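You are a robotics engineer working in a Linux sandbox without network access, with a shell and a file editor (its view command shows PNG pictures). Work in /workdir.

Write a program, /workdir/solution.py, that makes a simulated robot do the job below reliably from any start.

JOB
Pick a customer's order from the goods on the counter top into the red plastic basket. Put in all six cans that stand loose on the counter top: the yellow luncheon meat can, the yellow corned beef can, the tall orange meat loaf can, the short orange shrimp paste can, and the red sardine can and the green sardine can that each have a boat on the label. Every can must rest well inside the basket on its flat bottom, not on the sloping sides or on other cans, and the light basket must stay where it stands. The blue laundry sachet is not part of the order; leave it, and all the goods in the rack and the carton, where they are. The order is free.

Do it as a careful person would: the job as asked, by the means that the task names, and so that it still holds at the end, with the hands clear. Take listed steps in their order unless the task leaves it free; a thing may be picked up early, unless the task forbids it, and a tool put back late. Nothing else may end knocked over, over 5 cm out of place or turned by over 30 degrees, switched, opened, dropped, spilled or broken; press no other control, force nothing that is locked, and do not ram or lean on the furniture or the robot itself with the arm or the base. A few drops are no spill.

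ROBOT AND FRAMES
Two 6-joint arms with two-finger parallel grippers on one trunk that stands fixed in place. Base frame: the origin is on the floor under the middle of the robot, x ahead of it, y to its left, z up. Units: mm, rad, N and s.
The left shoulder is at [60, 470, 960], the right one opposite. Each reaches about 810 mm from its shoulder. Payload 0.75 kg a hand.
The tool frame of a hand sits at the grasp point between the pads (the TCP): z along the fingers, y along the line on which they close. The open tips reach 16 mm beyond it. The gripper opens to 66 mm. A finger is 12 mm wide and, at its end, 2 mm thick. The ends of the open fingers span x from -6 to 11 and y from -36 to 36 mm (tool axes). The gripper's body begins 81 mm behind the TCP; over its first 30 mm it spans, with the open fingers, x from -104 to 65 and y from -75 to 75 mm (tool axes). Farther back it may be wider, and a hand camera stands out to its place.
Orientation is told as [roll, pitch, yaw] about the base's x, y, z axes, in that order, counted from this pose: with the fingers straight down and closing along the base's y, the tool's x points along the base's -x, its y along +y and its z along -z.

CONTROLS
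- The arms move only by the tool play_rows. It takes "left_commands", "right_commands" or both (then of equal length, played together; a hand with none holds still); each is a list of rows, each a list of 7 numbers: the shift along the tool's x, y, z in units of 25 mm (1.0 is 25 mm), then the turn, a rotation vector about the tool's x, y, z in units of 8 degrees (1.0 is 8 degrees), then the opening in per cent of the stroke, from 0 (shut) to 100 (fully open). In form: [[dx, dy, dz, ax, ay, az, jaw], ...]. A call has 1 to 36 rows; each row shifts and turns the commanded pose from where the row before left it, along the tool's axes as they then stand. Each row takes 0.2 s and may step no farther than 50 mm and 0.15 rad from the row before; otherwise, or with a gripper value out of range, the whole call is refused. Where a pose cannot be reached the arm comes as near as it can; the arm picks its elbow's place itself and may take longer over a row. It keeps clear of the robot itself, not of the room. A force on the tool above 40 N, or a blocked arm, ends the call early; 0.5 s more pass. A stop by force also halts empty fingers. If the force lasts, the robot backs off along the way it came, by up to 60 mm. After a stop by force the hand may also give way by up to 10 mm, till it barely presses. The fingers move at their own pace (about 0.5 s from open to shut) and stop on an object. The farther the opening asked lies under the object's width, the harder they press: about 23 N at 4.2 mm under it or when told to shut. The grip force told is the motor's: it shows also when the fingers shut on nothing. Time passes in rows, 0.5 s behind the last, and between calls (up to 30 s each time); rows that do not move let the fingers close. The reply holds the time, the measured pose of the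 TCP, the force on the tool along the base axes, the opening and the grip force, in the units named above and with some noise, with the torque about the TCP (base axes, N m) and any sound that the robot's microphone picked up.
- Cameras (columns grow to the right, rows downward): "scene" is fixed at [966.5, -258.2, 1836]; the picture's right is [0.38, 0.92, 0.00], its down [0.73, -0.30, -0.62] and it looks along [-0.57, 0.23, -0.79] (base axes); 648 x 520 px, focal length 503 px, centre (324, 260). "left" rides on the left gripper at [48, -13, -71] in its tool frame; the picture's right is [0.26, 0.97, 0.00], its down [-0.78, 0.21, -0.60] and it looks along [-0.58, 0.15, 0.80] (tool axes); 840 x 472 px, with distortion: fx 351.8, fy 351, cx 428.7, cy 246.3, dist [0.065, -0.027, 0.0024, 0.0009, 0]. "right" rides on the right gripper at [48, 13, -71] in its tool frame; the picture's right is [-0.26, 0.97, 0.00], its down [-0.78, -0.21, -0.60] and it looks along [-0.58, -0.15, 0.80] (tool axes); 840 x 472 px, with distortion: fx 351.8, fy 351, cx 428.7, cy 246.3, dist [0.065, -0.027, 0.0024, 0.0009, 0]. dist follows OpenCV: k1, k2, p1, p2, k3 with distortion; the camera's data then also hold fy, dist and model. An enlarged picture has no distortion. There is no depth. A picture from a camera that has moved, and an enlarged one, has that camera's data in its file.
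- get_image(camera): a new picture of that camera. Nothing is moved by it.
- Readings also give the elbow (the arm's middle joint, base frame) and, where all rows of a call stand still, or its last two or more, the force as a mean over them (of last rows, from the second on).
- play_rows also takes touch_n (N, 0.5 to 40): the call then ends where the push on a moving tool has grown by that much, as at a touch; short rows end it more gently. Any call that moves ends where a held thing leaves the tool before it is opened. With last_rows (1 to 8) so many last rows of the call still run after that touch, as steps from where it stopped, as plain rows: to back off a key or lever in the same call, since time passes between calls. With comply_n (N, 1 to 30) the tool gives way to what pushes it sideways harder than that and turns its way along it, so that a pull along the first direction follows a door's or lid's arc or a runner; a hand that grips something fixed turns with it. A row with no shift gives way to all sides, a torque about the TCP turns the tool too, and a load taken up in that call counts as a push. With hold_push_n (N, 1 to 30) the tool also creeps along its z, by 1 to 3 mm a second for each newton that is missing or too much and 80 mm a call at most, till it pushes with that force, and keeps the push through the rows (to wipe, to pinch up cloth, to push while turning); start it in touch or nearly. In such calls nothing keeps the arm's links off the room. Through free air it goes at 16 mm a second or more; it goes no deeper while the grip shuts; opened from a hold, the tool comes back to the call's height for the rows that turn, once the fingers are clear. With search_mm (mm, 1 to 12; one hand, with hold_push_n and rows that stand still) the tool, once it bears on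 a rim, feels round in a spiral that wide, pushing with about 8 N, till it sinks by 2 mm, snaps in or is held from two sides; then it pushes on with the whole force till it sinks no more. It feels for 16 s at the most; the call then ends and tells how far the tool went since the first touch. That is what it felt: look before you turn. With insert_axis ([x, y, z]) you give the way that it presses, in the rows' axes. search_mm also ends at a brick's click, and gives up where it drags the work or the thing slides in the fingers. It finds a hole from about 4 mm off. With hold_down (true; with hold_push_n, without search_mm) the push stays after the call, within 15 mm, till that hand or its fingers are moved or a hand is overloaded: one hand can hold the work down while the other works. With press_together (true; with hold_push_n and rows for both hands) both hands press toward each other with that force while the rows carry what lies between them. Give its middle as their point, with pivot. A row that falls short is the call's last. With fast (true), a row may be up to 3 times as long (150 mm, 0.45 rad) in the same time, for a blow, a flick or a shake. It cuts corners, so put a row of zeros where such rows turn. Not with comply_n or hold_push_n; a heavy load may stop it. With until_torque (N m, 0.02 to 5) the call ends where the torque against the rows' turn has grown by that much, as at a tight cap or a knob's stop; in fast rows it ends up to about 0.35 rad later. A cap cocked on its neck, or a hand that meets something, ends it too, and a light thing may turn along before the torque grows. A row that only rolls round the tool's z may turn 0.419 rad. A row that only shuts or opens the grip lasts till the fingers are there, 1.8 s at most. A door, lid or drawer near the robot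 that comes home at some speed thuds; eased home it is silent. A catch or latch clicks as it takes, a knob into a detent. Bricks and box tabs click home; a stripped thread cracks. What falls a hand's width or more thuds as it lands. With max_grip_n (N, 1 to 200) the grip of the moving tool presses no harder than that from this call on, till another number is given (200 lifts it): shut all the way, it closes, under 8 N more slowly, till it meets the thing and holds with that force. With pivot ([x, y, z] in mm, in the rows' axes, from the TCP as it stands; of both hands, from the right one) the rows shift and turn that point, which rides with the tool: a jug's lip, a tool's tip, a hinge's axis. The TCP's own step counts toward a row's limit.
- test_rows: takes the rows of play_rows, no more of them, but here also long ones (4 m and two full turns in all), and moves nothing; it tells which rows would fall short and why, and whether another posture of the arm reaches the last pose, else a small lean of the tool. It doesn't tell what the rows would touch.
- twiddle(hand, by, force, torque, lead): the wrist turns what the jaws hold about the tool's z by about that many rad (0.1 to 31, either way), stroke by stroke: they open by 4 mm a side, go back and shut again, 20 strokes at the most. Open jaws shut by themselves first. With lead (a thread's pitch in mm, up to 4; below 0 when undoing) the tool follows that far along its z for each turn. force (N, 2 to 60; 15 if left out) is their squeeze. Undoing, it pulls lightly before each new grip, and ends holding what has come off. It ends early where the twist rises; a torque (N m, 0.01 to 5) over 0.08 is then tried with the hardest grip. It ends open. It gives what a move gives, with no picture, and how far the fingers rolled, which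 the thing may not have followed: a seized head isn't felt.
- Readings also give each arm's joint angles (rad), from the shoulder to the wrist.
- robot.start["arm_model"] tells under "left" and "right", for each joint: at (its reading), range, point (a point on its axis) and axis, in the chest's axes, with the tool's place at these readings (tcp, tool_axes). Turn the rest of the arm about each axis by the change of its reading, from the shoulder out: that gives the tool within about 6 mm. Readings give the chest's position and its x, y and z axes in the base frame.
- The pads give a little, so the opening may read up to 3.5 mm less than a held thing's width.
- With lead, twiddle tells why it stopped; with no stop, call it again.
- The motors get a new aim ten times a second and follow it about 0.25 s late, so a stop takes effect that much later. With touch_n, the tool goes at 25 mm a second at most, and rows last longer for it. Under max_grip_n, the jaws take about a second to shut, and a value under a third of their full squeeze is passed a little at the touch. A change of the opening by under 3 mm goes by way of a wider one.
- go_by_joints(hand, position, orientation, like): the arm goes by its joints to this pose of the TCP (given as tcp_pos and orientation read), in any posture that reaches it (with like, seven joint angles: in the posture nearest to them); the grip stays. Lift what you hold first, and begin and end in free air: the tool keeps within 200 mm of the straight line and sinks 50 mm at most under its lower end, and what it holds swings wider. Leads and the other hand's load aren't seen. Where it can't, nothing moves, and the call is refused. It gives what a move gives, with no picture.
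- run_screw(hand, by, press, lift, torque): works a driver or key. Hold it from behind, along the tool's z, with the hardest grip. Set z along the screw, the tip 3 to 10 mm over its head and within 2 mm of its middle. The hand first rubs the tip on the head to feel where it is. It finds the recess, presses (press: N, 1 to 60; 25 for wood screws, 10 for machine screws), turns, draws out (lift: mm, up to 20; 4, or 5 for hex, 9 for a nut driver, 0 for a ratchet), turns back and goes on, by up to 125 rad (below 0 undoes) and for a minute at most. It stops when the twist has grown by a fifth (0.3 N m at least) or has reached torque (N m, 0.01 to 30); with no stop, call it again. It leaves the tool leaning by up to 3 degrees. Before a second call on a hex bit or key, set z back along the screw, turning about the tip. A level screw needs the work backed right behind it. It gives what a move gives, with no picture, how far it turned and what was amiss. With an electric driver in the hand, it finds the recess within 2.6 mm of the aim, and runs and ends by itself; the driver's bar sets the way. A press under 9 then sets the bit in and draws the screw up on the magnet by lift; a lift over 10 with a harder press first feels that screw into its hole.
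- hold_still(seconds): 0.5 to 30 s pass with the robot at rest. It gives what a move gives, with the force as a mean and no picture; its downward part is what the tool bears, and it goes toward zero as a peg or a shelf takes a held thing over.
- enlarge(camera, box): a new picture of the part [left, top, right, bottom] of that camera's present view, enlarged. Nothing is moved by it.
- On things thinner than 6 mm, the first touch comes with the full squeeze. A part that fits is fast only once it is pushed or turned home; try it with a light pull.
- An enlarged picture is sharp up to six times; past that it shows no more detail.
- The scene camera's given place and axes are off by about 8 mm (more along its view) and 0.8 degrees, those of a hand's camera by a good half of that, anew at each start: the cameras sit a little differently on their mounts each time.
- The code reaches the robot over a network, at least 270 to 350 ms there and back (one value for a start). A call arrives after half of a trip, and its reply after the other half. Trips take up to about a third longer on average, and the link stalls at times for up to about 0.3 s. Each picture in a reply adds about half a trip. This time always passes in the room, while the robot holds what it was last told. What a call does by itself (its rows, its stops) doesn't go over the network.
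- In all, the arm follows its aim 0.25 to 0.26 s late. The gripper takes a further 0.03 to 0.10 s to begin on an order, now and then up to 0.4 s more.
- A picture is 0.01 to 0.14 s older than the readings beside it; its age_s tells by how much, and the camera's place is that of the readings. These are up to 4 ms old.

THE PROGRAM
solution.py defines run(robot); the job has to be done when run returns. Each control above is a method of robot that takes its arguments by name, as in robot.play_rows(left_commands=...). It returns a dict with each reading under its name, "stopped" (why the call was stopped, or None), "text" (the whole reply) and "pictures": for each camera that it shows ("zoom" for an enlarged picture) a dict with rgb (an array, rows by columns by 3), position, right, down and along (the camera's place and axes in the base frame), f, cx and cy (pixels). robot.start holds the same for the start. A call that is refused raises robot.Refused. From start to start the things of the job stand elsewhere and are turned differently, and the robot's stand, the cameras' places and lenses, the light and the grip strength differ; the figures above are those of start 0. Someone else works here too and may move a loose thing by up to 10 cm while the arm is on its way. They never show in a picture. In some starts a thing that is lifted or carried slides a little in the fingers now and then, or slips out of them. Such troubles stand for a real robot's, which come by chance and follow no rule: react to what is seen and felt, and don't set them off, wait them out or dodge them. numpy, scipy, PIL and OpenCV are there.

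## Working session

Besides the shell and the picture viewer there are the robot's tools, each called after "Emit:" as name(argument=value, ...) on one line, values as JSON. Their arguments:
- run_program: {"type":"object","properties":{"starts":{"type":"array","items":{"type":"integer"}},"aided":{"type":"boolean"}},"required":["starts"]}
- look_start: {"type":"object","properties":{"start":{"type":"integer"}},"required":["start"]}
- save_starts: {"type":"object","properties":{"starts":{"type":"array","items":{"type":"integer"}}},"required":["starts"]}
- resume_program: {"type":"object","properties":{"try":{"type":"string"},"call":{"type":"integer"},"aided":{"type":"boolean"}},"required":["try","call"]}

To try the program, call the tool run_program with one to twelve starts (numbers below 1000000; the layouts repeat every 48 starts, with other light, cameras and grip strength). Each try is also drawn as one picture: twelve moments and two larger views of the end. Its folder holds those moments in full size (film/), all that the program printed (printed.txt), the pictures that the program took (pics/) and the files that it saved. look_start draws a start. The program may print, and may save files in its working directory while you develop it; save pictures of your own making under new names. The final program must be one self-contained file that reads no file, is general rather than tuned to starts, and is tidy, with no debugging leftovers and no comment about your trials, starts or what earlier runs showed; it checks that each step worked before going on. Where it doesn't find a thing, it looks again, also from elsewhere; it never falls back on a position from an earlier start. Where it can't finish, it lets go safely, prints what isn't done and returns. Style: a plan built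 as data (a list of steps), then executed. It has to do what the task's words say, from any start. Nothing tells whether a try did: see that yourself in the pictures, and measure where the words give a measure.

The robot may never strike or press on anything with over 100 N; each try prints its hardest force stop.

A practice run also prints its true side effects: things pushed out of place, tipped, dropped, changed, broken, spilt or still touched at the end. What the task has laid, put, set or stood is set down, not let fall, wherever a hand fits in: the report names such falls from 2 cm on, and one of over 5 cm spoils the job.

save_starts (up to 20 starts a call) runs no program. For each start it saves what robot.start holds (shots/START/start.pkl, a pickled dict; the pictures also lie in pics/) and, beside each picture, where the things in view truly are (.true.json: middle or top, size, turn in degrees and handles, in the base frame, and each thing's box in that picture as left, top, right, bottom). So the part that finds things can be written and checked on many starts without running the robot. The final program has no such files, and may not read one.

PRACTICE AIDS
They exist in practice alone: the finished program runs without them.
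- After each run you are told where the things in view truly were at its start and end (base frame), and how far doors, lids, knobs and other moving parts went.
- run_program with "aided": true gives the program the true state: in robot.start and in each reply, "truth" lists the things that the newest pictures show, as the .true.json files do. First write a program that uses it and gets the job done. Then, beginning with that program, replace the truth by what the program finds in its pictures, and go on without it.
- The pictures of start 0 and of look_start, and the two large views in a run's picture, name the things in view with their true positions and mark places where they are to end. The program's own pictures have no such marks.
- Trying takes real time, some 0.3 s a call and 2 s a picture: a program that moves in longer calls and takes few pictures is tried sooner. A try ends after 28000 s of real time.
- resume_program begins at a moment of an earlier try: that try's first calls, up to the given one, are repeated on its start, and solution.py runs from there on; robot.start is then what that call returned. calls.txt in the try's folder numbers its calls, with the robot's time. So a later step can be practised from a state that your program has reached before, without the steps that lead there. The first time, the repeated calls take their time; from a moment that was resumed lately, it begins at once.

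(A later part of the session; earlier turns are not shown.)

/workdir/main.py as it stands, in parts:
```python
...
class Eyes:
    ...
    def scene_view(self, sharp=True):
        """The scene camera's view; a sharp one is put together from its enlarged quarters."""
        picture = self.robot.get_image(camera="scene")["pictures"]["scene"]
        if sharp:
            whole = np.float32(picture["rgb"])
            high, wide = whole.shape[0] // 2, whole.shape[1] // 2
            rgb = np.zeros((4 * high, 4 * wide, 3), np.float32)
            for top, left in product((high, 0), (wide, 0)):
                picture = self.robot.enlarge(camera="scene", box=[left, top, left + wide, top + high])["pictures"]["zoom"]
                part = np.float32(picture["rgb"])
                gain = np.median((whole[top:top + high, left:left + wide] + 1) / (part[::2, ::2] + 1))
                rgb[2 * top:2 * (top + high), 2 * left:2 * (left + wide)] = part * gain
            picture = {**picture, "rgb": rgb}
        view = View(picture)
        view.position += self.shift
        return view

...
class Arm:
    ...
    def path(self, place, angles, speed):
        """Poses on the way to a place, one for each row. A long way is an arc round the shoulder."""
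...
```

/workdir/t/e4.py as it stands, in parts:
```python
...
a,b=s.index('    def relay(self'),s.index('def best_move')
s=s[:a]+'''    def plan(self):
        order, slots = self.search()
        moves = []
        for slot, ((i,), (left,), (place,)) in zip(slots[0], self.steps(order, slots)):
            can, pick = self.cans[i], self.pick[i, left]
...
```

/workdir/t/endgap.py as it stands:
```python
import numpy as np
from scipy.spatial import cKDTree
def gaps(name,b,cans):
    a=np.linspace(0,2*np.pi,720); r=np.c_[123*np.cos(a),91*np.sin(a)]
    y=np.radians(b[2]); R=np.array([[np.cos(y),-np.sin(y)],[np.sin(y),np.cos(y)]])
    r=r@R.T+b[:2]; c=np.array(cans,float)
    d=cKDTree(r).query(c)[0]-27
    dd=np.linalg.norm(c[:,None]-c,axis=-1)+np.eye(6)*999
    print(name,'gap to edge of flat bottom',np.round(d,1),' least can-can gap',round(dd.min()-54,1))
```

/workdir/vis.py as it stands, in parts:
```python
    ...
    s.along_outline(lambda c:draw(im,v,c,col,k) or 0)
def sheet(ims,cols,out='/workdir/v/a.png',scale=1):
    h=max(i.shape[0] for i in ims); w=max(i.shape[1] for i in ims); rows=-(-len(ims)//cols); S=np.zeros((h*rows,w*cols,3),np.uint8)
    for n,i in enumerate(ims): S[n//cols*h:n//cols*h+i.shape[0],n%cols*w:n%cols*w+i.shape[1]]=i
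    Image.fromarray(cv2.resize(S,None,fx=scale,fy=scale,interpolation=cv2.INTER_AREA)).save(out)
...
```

Emit:
run_program(starts=[656556,498414,704821,796739,201651,212358])

```text
start 656556: the program ran to its end; ended at 442 s after 230 calls; force stops 0; side effects: none; picture: runs/053_start656556/film.png
truly, at the start (base frame, mm): shrimp paste can middle [527.0, -331.0, 947.0], turned -120.0 degrees; plastic basket middle [445.0, 18.0, 963.0], turned -176.0 degrees; luncheon meat can middle [314.0, 329.0, 964.0], turned -12.0 degrees; boat-label sardine can middle [399.0, -233.0, 964.0], turned -162.0 degrees; boat-label sardine can middle [385.0, 188.0, 964.0], turned -72.0 degrees; corned beef can middle [531.0, 386.0, 964.0], turned 160.0 degrees; meat loaf can middle [323.0, -330.0, 964.0], turned 154.0 degrees; red basket handle middle [441.0, 82.0, 1010.0], turned to -0.0 degrees (shut 0.0, open 180.0); sardine carton front flap middle [593.0, 250.0, 983.0], turned to 248.0 degrees (shut 0.0, open 252.0); card drawer middle [448.0, 282.0, 848.0], slid to 0.0 (shut 0.0, open 280.0); cloth drawer middle [448.0, -291.0, 848.0], slid to 0.0 (shut 0.0, open 280.0)
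truly, at the end (base frame, mm): shrimp paste can middle [500.0, 64.0, 950.0], turned -109.0 degrees; plastic basket middle [445.0, 18.0, 963.0], turned -176.0 degrees; luncheon meat can middle [526.0, 7.0, 967.0], turned -12.0 degrees; boat-label sardine can middle [404.0, -26.0, 967.0], turned -122.0 degrees; boat-label sardine can middle [367.0, 32.0, 967.0], turned -63.0 degrees; corned beef can middle [432.0, 65.0, 967.0], turned 89.0 degrees; meat loaf can middle [462.0, 4.0, 967.0], turned 134.0 degrees; red basket handle middle [441.0, 82.0, 1010.0], turned to -0.0 degrees (shut 0.0, open 180.0)
truly, parts that move: red basket handle turns from 0 (shut) to 180 (open) degrees: -0 at the start, -0 to -0 on the way, -0 at the end; sardine carton front flap turns from 0 (shut) to 252 (open) degrees: 248 at the start, 248 to 248 on the way, 248 at the end; card drawer slides from 0 (shut) to 280 (open) mm: 0 at the start, 0 to 0 on the way, 0 at the end; cloth drawer slides from 0 (shut) to 280 (open) mm: 0 at the start, 0 to 0 on the way, 0 at the end; sardine carton right flap turns from 0 (shut) to 194 (open) degrees: 186 at the start, 186 to 186 on the way, 186 at the end; sardine carton left flap turns from 0 (shut) to 194 (open) degrees: 186 at the start, 186 to 186 on the way, 186 at the end

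start 498414: the program ran to its end; ended at 455 s after 266 calls; force stops 0; side effects: none; picture: runs/053_start498414/film.png
truly, at the start (base frame, mm): shrimp paste can middle [532.0, 51.0, 947.0], turned -6.0 degrees; plastic basket middle [447.0, 203.0, 963.0], turned 178.0 degrees; luncheon meat can middle [391.0, 432.0, 964.0], turned -178.0 degrees; boat-label sardine can middle [399.0, -11.0, 964.0], turned 79.0 degrees; boat-label sardine can middle [536.0, 361.0, 964.0], turned -111.0 degrees; corned beef can middle [438.0, 577.0, 964.0], turned -173.0 degrees; meat loaf can middle [468.0, -276.0, 964.0], turned 19.0 degrees; red basket handle middle [449.0, 267.0, 1010.0], turned to -0.0 degrees (shut 0.0, open 180.0); sardine carton front flap middle [643.0, 400.0, 983.0], turned to 248.0 degrees (shut 0.0, open 252.0); card drawer middle [498.0, 432.0, 848.0], slid to 0.0 (shut 0.0, open 280.0)
truly, at the end (base frame, mm): shrimp paste can middle [492.0, 160.0, 950.0], turned -35.0 degrees; plastic basket middle [448.0, 202.0, 963.0], turned 178.0 degrees; luncheon meat can middle [466.0, 239.0, 967.0], turned -168.0 degrees; boat-label sardine can middle [370.0, 193.0, 967.0], turned 10.0 degrees; boat-label sardine can middle [426.0, 162.0, 967.0], turned -111.0 degrees; corned beef can middle [402.0, 245.0, 967.0], turned 106.0 degrees; meat loaf can middle [529.0, 215.0, 967.0], turned 120.0 degrees; red basket handle middle [450.0, 266.0, 1010.0], turned to -0.0 degrees (shut 0.0, open 180.0)
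truly, parts that move: red basket handle turns from 0 (shut) to 180 (open) degrees: -0 at the start, -0 to -0 on the way, -0 at the end; sardine carton front flap turns from 0 (shut) to 252 (open) degrees: 248 at the start, 248 to 248 on the way, 248 at the end; card drawer slides from 0 (shut) to 280 (open) mm: 0 at the start, 0 to 0 on the way, 0 at the end; sardine carton right flap turns from 0 (shut) to 194 (open) degrees: 186 at the start, 186 to 186 on the way, 186 at the end; cloth drawer slides from 0 (shut) to 280 (open) mm: 0 at the start, 0 to 0 on the way, 0 at the end; sardine carton left flap turns from 0 (shut) to 194 (open) degrees: 186 at the start, 186 to 186 on the way, 186 at the end; sardine carton back flap turns from 0 (shut) to 196 (open) degrees: 192 at the start, 192 to 192 on the way, 192 at the end

start 704821: the program ran to its end; ended at 363 s after 216 calls; force stops 0; side effects: none; picture: runs/053_start704821/film.png
truly, at the start (base frame, mm): shrimp paste can middle [558.0, -158.0, 947.0], turned 51.0 degrees; plastic basket middle [348.0, -8.0, 963.0], turned -12.0 degrees; luncheon meat can middle [321.0, 182.0, 964.0], turned 83.0 degrees; boat-label sardine can middle [365.0, -214.0, 964.0], turned -85.0 degrees; boat-label sardine can middle [482.0, 270.0, 964.0], turned -49.0 degrees; corned beef can middle [401.0, 409.0, 964.0], turned 59.0 degrees; meat loaf can middle [349.0, -319.0, 964.0], turned 109.0 degrees; sardine carton front flap middle [543.0, 400.0, 983.0], turned to 248.0 degrees (shut 0.0, open 252.0); card drawer middle [398.0, 432.0, 848.0], slid to 0.0 (shut 0.0, open 280.0); fish-label sardine can middle [598.0, 487.0, 968.0], turned -92.0 degrees; price card middle [580.0, -350.0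, 920.0], turned -82.0 degrees; sardine carton left flap middle [655.0, 571.0, 1017.0], turned to 186.0 degrees (shut 0.0, open 194.0); fish-label sardine can middle [655.0, 487.0, 968.0], turned -163.0 degrees; fish-label sardine can middle [655.0, 429.0, 968.0], turned 19.0 degrees; fish-label sardine can middle [655.0, 371.0, 968.0], turned 2.0 degrees; sardine carton middle [655.0, 400.0, 970.0], turned -90.0 degrees
truly, at the end (base frame, mm): shrimp paste can middle [309.0, 45.0, 950.0], turned 111.0 degrees; plastic basket middle [349.0, -9.0, 963.0], turned -12.0 degrees; luncheon meat can middle [322.0, -45.0, 967.0], turned 93.0 degrees; boat-label sardine can middle [270.0, -6.0, 967.0], turned -105.0 degrees; boat-label sardine can middle [389.0, -60.0, 967.0], turned -119.0 degrees; corned beef can middle [376.0, 26.0, 967.0], turned 68.0 degrees; meat loaf can middle [430.0, -6.0, 967.0], turned 129.0 degrees; red basket handle middle [335.0, -72.0, 1010.0], turned to -0.0 degrees (shut 0.0, open 180.0); cloth drawer middle [398.0, -141.0, 848.0], slid to 0.0 (shut 0.0, open 280.0)
truly, parts that move: sardine carton front flap turns from 0 (shut) to 252 (open) degrees: 248 at the start, 248 to 248 on the way, 248 at the end; card drawer slides from 0 (shut) to 280 (open) mm: 0 at the start, 0 to 0 on the way, 0 at the end; sardine carton left flap turns from 0 (shut) to 194 (open) degrees: 186 at the start, 186 to 186 on the way, 186 at the end; red basket handle turns from 0 (shut) to 180 (open) degrees: -0 at the start, -0 to -0 on the way, -0 at the end; cloth drawer slides from 0 (shut) to 280 (open) mm: 0 at the start, 0 to 0 on the way, 0 at the end; sardine carton right flap turns from 0 (shut) to 194 (open) degrees: 186 at the start, 186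 to 186 on the way, 186 at the end

start 796739: the program ran to its end; ended at 611 s after 317 calls; force stops 0; side effects: none; picture: runs/053_start796739/film.png
truly, at the start (base frame, mm): shrimp paste can middle [479.0, -133.0, 947.0], turned -104.0 degrees; plastic basket middle [347.0, 58.0, 963.0], turned 178.0 degrees; luncheon meat can middle [357.0, 334.0, 964.0], turned 54.0 degrees; boat-label sardine can middle [328.0, -116.0, 964.0], turned -4.0 degrees; boat-label sardine can middle [353.0, 216.0, 964.0], turned 64.0 degrees; corned beef can middle [462.0, 311.0, 964.0], turned -89.0 degrees; meat loaf can middle [474.0, -300.0, 964.0], turned 43.0 degrees; red basket handle middle [349.0, 122.0, 1010.0], turned to -0.0 degrees (shut 0.0, open 180.0); price card middle [580.0, -350.0, 920.0], turned -82.0 degrees; sardine carton right flap middle [655.0, 229.0, 1017.0], turned to 186.0 degrees (shut 0.0, open 194.0)
truly, at the end (base frame, mm): shrimp paste can middle [333.0, 105.0, 950.0], turned -74.0 degrees; plastic basket middle [347.0, 58.0, 963.0], turned 178.0 degrees; luncheon meat can middle [302.0, 14.0, 967.0], turned -26.0 degrees; boat-label sardine can middle [364.0, 35.0, 967.0], turned -122.0 degrees; boat-label sardine can middle [272.0, 76.0, 967.0], turned 103.0 degrees; corned beef can middle [428.0, 38.0, 967.0], turned -129.0 degrees; meat loaf can middle [403.0, 92.0, 967.0], turned 65.0 degrees; red basket handle middle [349.0, 122.0, 1010.0], turned to -0.0 degrees (shut 0.0, open 180.0); cloth drawer middle [398.0, -141.0, 848.0], slid to 0.0 (shut 0.0, open 280.0); card drawer middle [398.0, 432.0, 848.0], slid to 0.0 (shut 0.0, open 280.0)
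truly, parts that move: red basket handle turns from 0 (shut) to 180 (open) degrees: -0 at the start, -0 to -0 on the way, -0 at the end; sardine carton right flap turns from 0 (shut) to 194 (open) degrees: 186 at the start, 186 to 186 on the way, 186 at the end; sardine carton front flap turns from 0 (shut) to 252 (open) degrees: 248 at the start, 248 to 248 on the way, 248 at the end; card drawer slides from 0 (shut) to 280 (open) mm: 0 at the start, 0 to 0 on the way, 0 at the end; cloth drawer slides from 0 (shut) to 280 (open) mm: 0 at the start, 0 to 0 on the way, 0 at the end
Trouble: the can slipped out of the fingers.

start 201651: the program ran to its end; ended at 507 s after 273 calls; force stops 0; side effects: none; picture: runs/053_start201651/film.png
truly, at the start (base frame, mm): shrimp paste can middle [603.0, -293.0, 947.0], turned -141.0 degrees; plastic basket middle [529.0, -63.0, 963.0], turned -15.0 degrees; luncheon meat can middle [355.0, 187.0, 964.0], turned -34.0 degrees; boat-label sardine can middle [422.0, -262.0, 964.0], turned -103.0 degrees; boat-label sardine can middle [635.0, 143.0, 964.0], turned 110.0 degrees; corned beef can middle [448.0, 369.0, 964.0], turned -52.0 degrees; meat loaf can middle [505.0, -368.0, 964.0], turned -103.0 degrees; red basket handle middle [512.0, -125.0, 1010.0], turned to -0.0 degrees (shut 0.0, open 180.0); cloth drawer middle [448.0, -191.0, 848.0], slid to 0.0 (shut 0.0, open 280.0); sardine carton front flap middle [593.0, 350.0, 983.0], turned to 248.0 degrees (shut 0.0, open 252.0); card drawer middle [448.0, 382.0, 848.0], slid to 0.0 (shut 0.0, open 280.0); fish-label sardine can middle [648.0, 437.0, 968.0], turned -92.0 degrees; sardine carton left flap middle [705.0, 521.0, 1017.0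], turned to 186.0 degrees (shut 0.0, open 194.0)
truly, at the end (base frame, mm): shrimp paste can middle [579.0, -33.0, 950.0], turned -61.0 degrees; plastic basket middle [529.0, -63.0, 963.0], turned -15.0 degrees; luncheon meat can middle [606.0, -93.0, 967.0], turned -104.0 degrees; boat-label sardine can middle [538.0, -88.0, 967.0], turned -92.0 degrees; boat-label sardine can middle [523.0, -13.0, 967.0], turned 61.0 degrees; corned beef can middle [452.0, -28.0, 967.0], turned -81.0 degrees; meat loaf can middle [472.0, -95.0, 967.0], turned -63.0 degrees
truly, parts that move: red basket handle turns from 0 (shut) to 180 (open) degrees: -0 at the start, -0 to -0 on the way, -0 at the end; cloth drawer slides from 0 (shut) to 280 (open) mm: 0 at the start, 0 to 0 on the way, 0 at the end; sardine carton front flap turns from 0 (shut) to 252 (open) degrees: 248 at the start, 248 to 248 on the way, 248 at the end; card drawer slides from 0 (shut) to 280 (open) mm: 0 at the start, 0 to 0 on the way, 0 at the end; sardine carton left flap turns from 0 (shut) to 194 (open) degrees: 186 at the start, 186 to 186 on the way, 186 at the end; sardine carton right flap turns from 0 (shut) to 194 (open) degrees: 186 at the start, 186 to 186 on the way, 186 at the end

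start 212358: the program ran to its end; ended at 429 s after 242 calls; force stops 1, the hardest at 40 N; side effects: none; picture: runs/053_start212358/film.png
truly, at the start (base frame, mm): shrimp paste can middle [588.0, -57.0, 947.0], turned -84.0 degrees; plastic basket middle [425.0, 121.0, 963.0], turned -92.0 degrees; luncheon meat can middle [360.0, 431.0, 964.0], turned 5.0 degrees; boat-label sardine can middle [340.0, -196.0, 964.0], turned -24.0 degrees; boat-label sardine can middle [434.0, 332.0, 964.0], turned -160.0 degrees; corned beef can middle [403.0, 589.0, 964.0], turned -123.0 degrees; meat loaf can middle [526.0, -189.0, 964.0], turned -86.0 degrees; red basket handle middle [361.0, 124.0, 1010.0], turned to -0.0 degrees (shut 0.0, open 180.0); sardine carton front flap middle [593.0, 400.0, 983.0], turned to 248.0 degrees (shut 0.0, open 252.0); card drawer middle [448.0, 432.0, 848.0], slid to 0.0 (shut 0.0, open 280.0); price card middle [630.0, -350.0, 920.0], turned -82.0 degrees
truly, at the end (base frame, mm): shrimp paste can middle [460.0, 58.0, 950.0], turned -153.0 degrees; plastic basket middle [426.0, 121.0, 963.0], turned -92.0 degrees; luncheon meat can middle [458.0, 188.0, 967.0], turned 45.0 degrees; boat-label sardine can middle [468.0, 115.0, 967.0], turned 6.0 degrees; boat-label sardine can middle [384.0, 119.0, 967.0], turned 130.0 degrees; corned beef can middle [392.0, 181.0, 967.0], turned -173.0 degrees; meat loaf can middle [396.0, 55.0, 967.0], turned -75.0 degrees; red basket handle middle [361.0, 124.0, 1010.0], turned to -0.0 degrees (shut 0.0, open 180.0)
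truly, parts that move: red basket handle turns from 0 (shut) to 180 (open) degrees: -0 at the start, -0 to -0 on the way, -0 at the end; sardine carton front flap turns from 0 (shut) to 252 (open) degrees: 248 at the start, 248 to 248 on the way, 248 at the end; card drawer slides from 0 (shut) to 280 (open) mm: 0 at the start, 0 to 0 on the way, 0 at the end; sardine carton right flap turns from 0 (shut) to 194 (open) degrees: 186 at the start, 186 to 186 on the way, 186 at the end; cloth drawer slides from 0 (shut) to 280 (open) mm: 0 at the start, 0 to 0 on the way, 0 at the end; sardine carton left flap turns from 0 (shut) to 194 (open) degrees: 186 at the start, 186 to 186 on the way, 186 at the end
```

```bash
cd /workdir/t; python - <<'E'
from endgap import *
R={151640:((443,-22),(443,-22,105),[(467,39),(492,-26),(418,-79),(414,-14),(406,53),(479,-94)]),
31941:((407,37),(408,37,175),[(393,77),(423,-9),(355,0),(325,59),(484,10),(461,73)]),
650489:((449,147),(450,146,-76),[(463,61),(395,174),(442,223),(479,172),(416,112),(504,115)]),
766208:((439,0),(440,0,-90),[(484,19),(410,-12),(460,76),(399,52),(480,-51),(414,-75)]),
833457:((475,30),(476,31,-49),[(520,50),(541,-15),(471,95),(430,16),(413,78),(476,-29)]),
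535516:((449,90),(449,90,-8),[(480,41),(536,77),(423,140),(368,105),(488,126),(410,53)]),
656556:((445,18),(445,18,-176),[(500,64),(526,7),(404,-26),(367,32),(432,65),(462,4)]),
498414:((447,203),(448,202,178),[(492,160),(466,239),(370,193),(426,162),(402,245),(529,215)]),
704821:((348,-8),(349,-9,-12),[(309,45),(322,-45),(270,-6),(389,-60),(376,26),(430,-6)]),
796739:((347,58),(347,58,178),[(333,105),(302,14),(364,35),(272,76),(428,38),(403,92)]),
201651:((529,-63),(529,-63,-15),[(579,-33),(606,-93),(538,-88),(523,-13),(452,-28),(472,-95)]),
212358:((425,121),(426,121,-92),[(460,58),(458,188),(468,115),(384,119),(392,181),(396,55)])}
for s,(b0,b,c) in R.items(): gaps('%6d basket moved %.1f'%(s,np.hypot(b[0]-b0[0],b[1]-b0[1])),b,c)
E
cd ..; cmp main.py solution.py && echo same; ls runs/052_start833457; grep -n -i "stop" runs/052_start833457/calls.txt | cut -c1-200 | head -14; grep -n -i "stop" runs/053_start212358/calls.txt | cut -c1-200; head -3 runs/052_start833457/calls.txt | cut -c1-200
```

```text
151640 basket moved 0.0 gap to edge of flat bottom [12.8 16.6 14.7 36.9  9.6 12.5]  least can-can gap 8.6
 31941 basket moved 1.0 gap to edge of flat bottom [24.  18.  11.9  8.  10.9 12.8]  least can-can gap 9.9
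650489 basket moved 1.4 gap to edge of flat bottom [ 9.4 10.7 16.9 28.1 20.1 11.3]  least can-can gap 8.2
766208 basket moved 1.0 gap to edge of flat bottom [18.5 33.3 12.7 11.3 12.7  9.7]  least can-can gap 7.8
833457 basket moved 1.4 gap to edge of flat bottom [17.5 12.3 14.  18.  13.9 15.6]  least can-can gap 6.4
535516 basket moved 0.0 gap to edge of flat bottom [13.9  8.  13.7 13.5 18.1 17.1]  least can-can gap 11.2
656556 basket moved 0.0 gap to edge of flat bottom [ 7.5 11.2 14.6 12.4 15.8 47.4]  least can-can gap 8.6
498414 basket moved 1.4 gap to edge of flat bottom [14.6 25.2 15.6 21.4 12.9 11.2]  least can-can gap 7.1
704821 basket moved 1.4 gap to edge of flat bottom [ 8.9 21.6 14.6 11.8 22.6 10.7]  least can-can gap 8.8
796739 basket moved 0.0 gap to edge of flat bottom [16.5 10.6 40.  15.7  9.5 14.5]  least can-can gap 5.5
201651 basket moved 0.0 gap to edge of flat bottom [15.  12.4 41.  15.8  9.4  9.3]  least can-can gap 5.5
212358 basket moved 1.0 gap to edge of flat bottom [10.6 11.9 21.7 22.  12.3 14.1]  least can-can gap 3.6
same
calls.txt
film
film.png
pics
printed.txt
solution.py
1 1.0 s go_by_joints
2 2.1 s go_by_joints
3 7.4 s play_rows
```

View /workdir/runs/053_start796739/film.png

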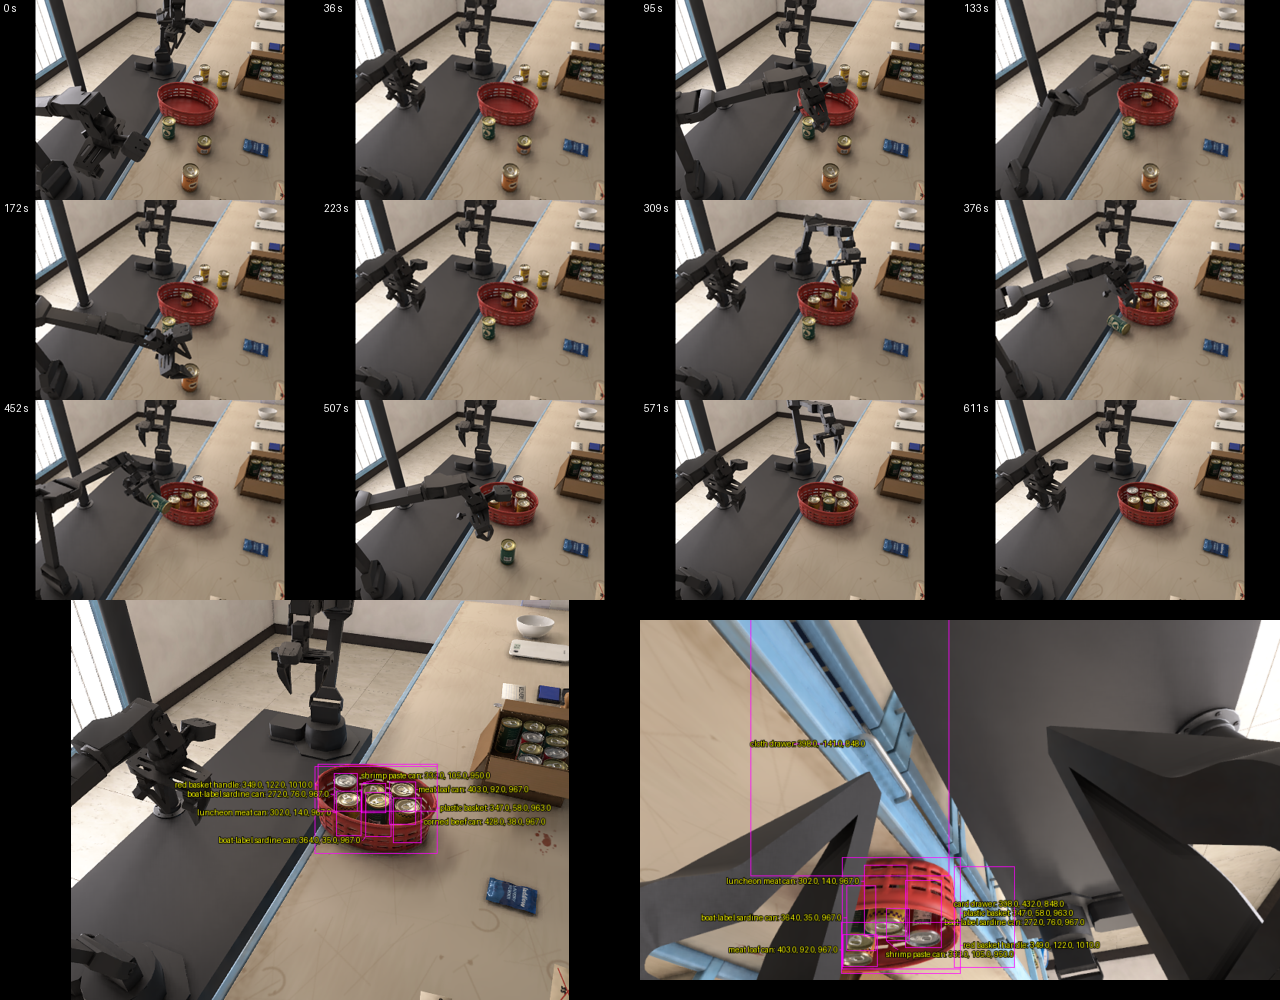

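View /workdir/runs/052_start833457/film.png

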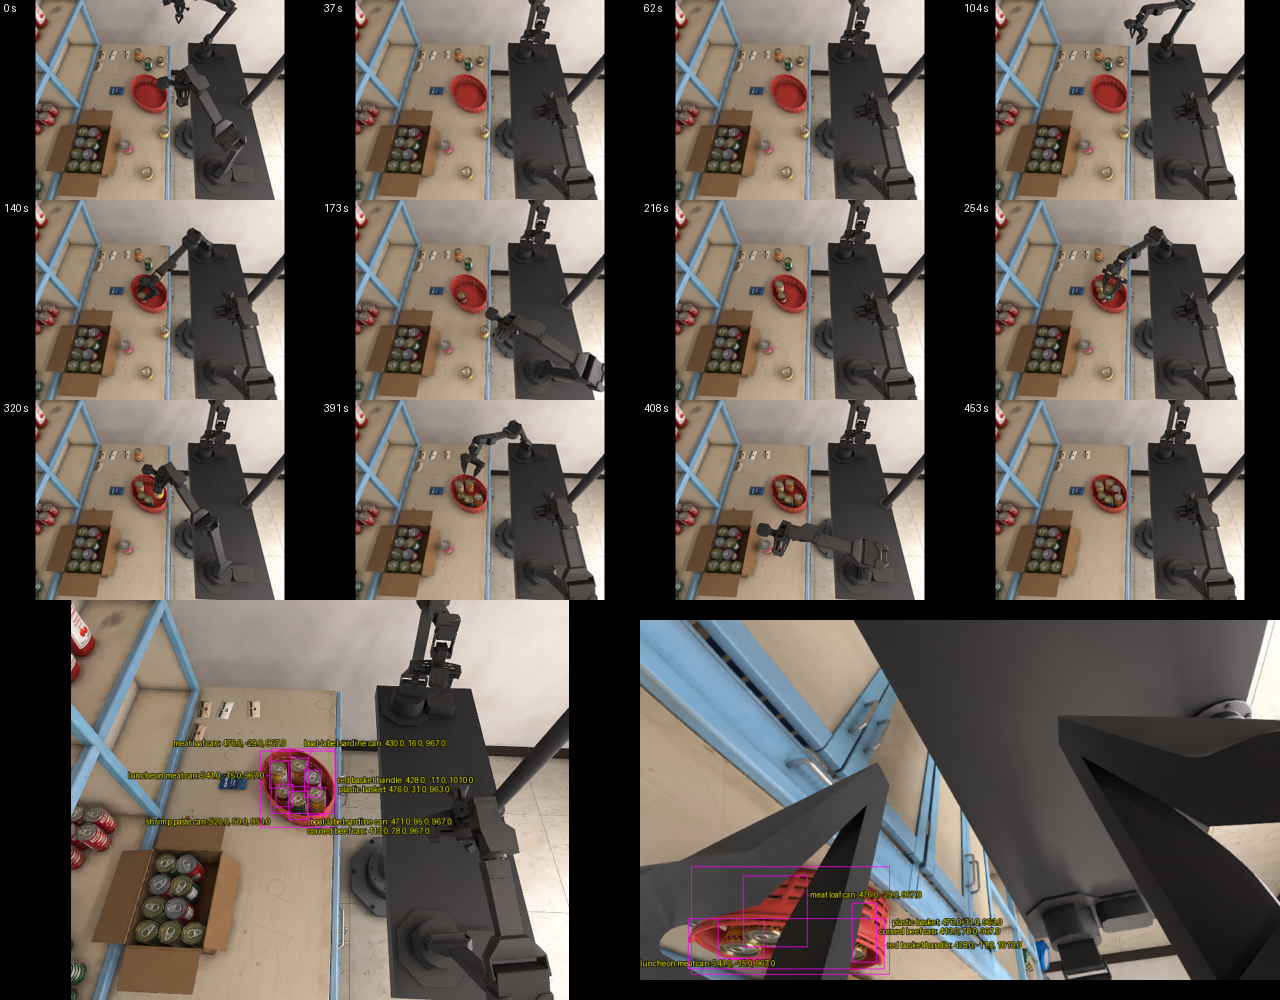

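View /workdir/runs/052_start31941/film.png

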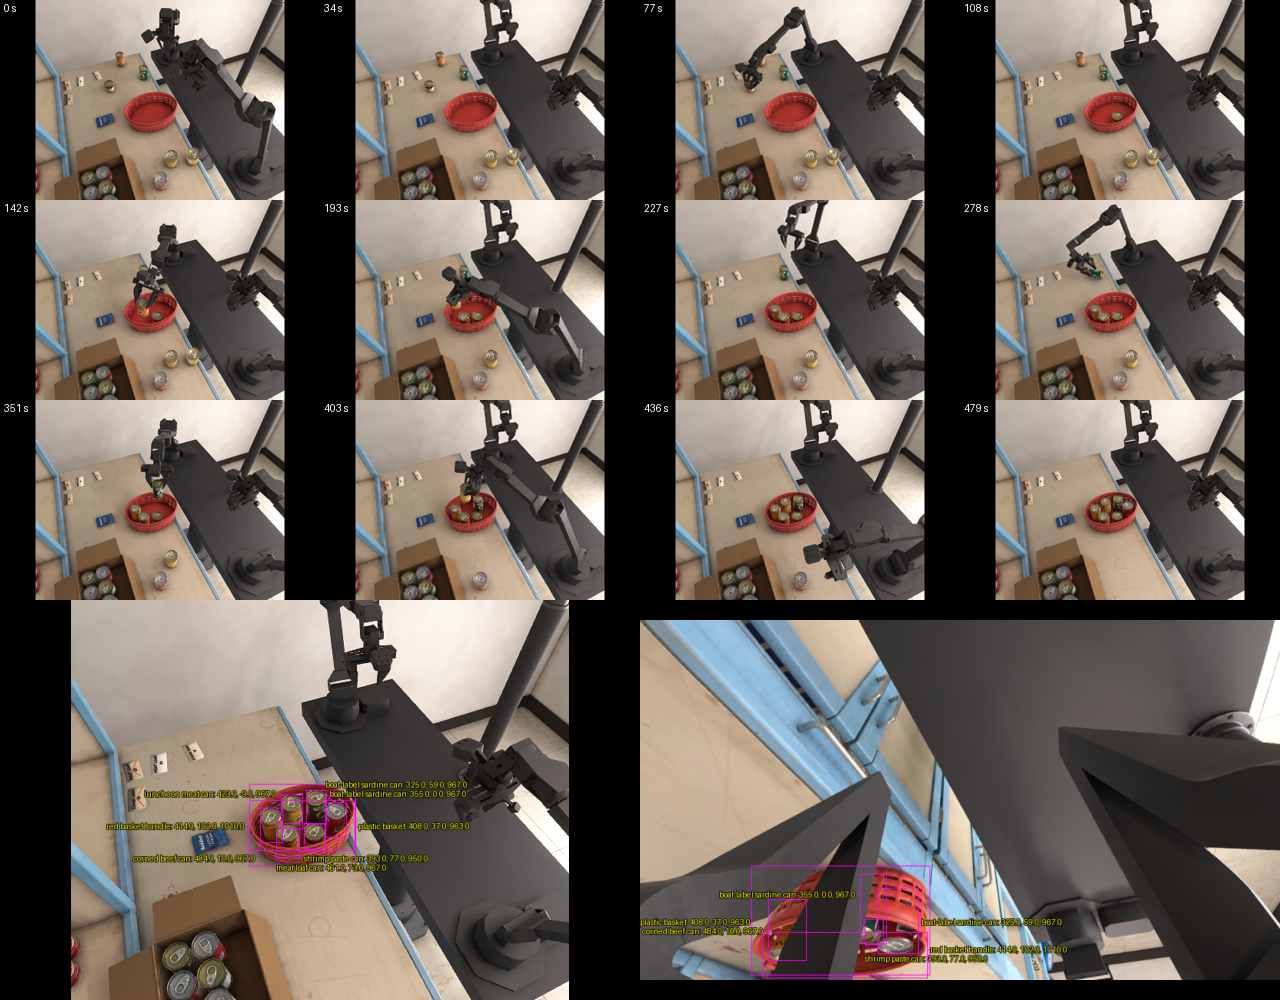

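```bash
cd /workdir/t; cat > last.py <<'E'
import sys; sys.path.insert(0,'/workdir')
from vis import *
def files(run): return sorted(glob.glob(f'/workdir/runs/{run}/pics/*_scene.png'),key=lambda f:int(f.split('/')[-1].split('_')[0]))
def tile(f,box):
    im=np.array(Image.open(f).convert('RGB').crop(box)); cv2.putText(im,f.split('/')[-1][:3],(4,16),0,0.6,(255,255,0),2); return im
sheet([tile(f,(190,110,400,500)) for f in files('052_start833457')[:16]],8,'/workdir/v/a.png')
sheet([tile(f,(150,100,400,360)) for f in files('052_start31941')[10:22]],6,'/workdir/v/b.png')
E
python last.py; awk '{print $1":"$4}' ../runs/052_start833457/calls.txt | sed 's/play_rows/p/;s/go_by_joints/J/;s/get_image/i/;s/enlarge/e/' | tr '\n' ' '
```

```text
1:J 2:J 3:p 4:J 5:p 6:J 7:i 8:e 9:e 10:e 11:e 12:p 13:i 14:p 15:J 16:p 17:i 18:p 19:J 20:i 21:e 22:e 23:e 24:e 25:i 26:e 27:e 28:e 29:e 30:p 31:i 32:p 33:J 34:p 35:i 36:i 37:p 38:J 39:i 40:e 41:e 42:e 43:e 44:p 45:i 46:i 47:p 48:p 49:p 50:i 51:p 52:i 53:p 54:p 55:i 56:p 57:i 58:i 59:p 60:p 61:J 62:p 63:J 64:p 65:i 66:p 67:p 68:p 69:p 70:p 71:J 72:p 73:J 74:p 75:J 76:p 77:p 78:J 79:p 80:p 81:J 82:i 83:e 84:e 85:e 86:e 87:p 88:i 89:i 90:p 91:p 92:p 93:i 94:p 95:i 96:p 97:p 98:i 99:p 100:i 101:i 102:p 103:p 104:p 105:i 106:p 107:p 108:p 109:p 110:p 111:J 112:i 113:e 114:e 115:e 116:e 117:p 118:i 119:i 120:p 121:p 122:p 123:i 124:p 125:i 126:p 127:i 128:p 129:p 130:i 131:p 132:i 133:i 134:p 135:p 136:J 137:p 138:p 139:J 140:p 141:J 142:p 143:i 144:p 145:p 146:p 147:p 148:p 149:p 150:J 151:i 152:e 153:e 154:e 155:e 156:p 157:i 158:i 159:p 160:p 161:p 162:i 163:p 164:i 165:p 166:i 167:p 168:p 169:i 170:p 171:i 172:i 173:p 174:p 175:p 176:i 177:p 178:p 179:p 180:p 181:p 182:J 183:i 184:e 185:e 186:e 187:e 188:p 189:i 190:i 191:p 192:p 193:p 194:i 195:p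 196:i 197:p 198:p 199:i 200:p 201:i 202:i 203:p 204:p 205:p 206:i 207:p 208:p 209:p 210:p 211:J 212:p 213:p 214:J 215:i 216:e 217:e 218:e 219:e 220:p 221:i 222:i 223:p 224:p 225:i 226:p 227:i 228:p 229:p 230:i 231:p 232:i 233:i 234:p 235:p 236:p 237:i 238:p 239:p 240:p 241:p 242:p 243:p 244:J 245:i 246:e 247:e 248:e 249:e 
```

View /workdir/v/a.png

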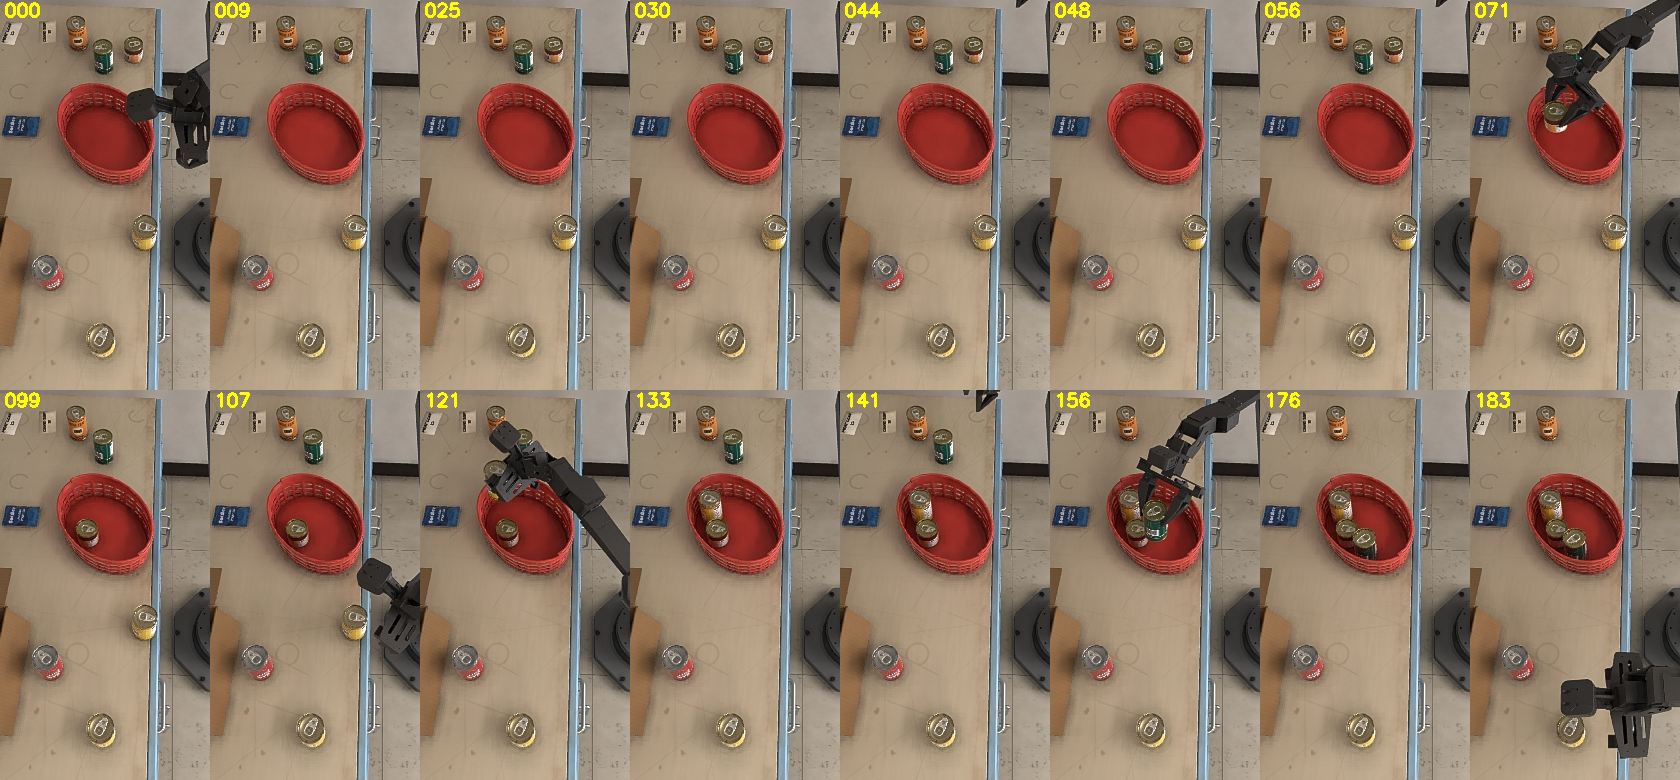

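View /workdir/v/b.png

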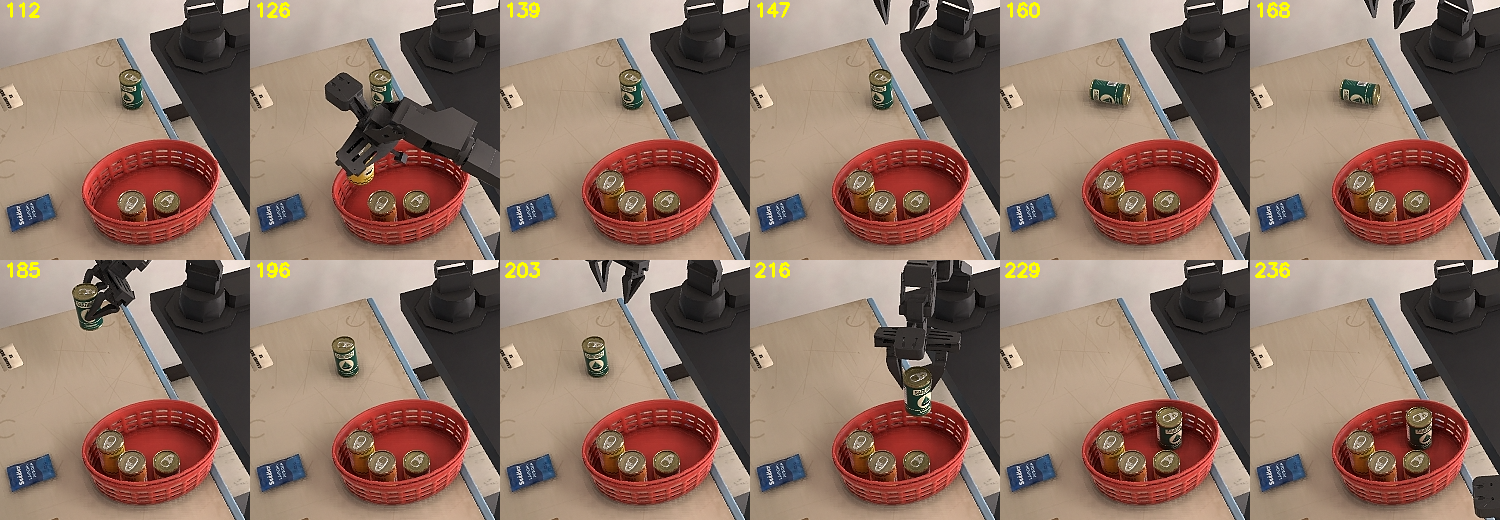

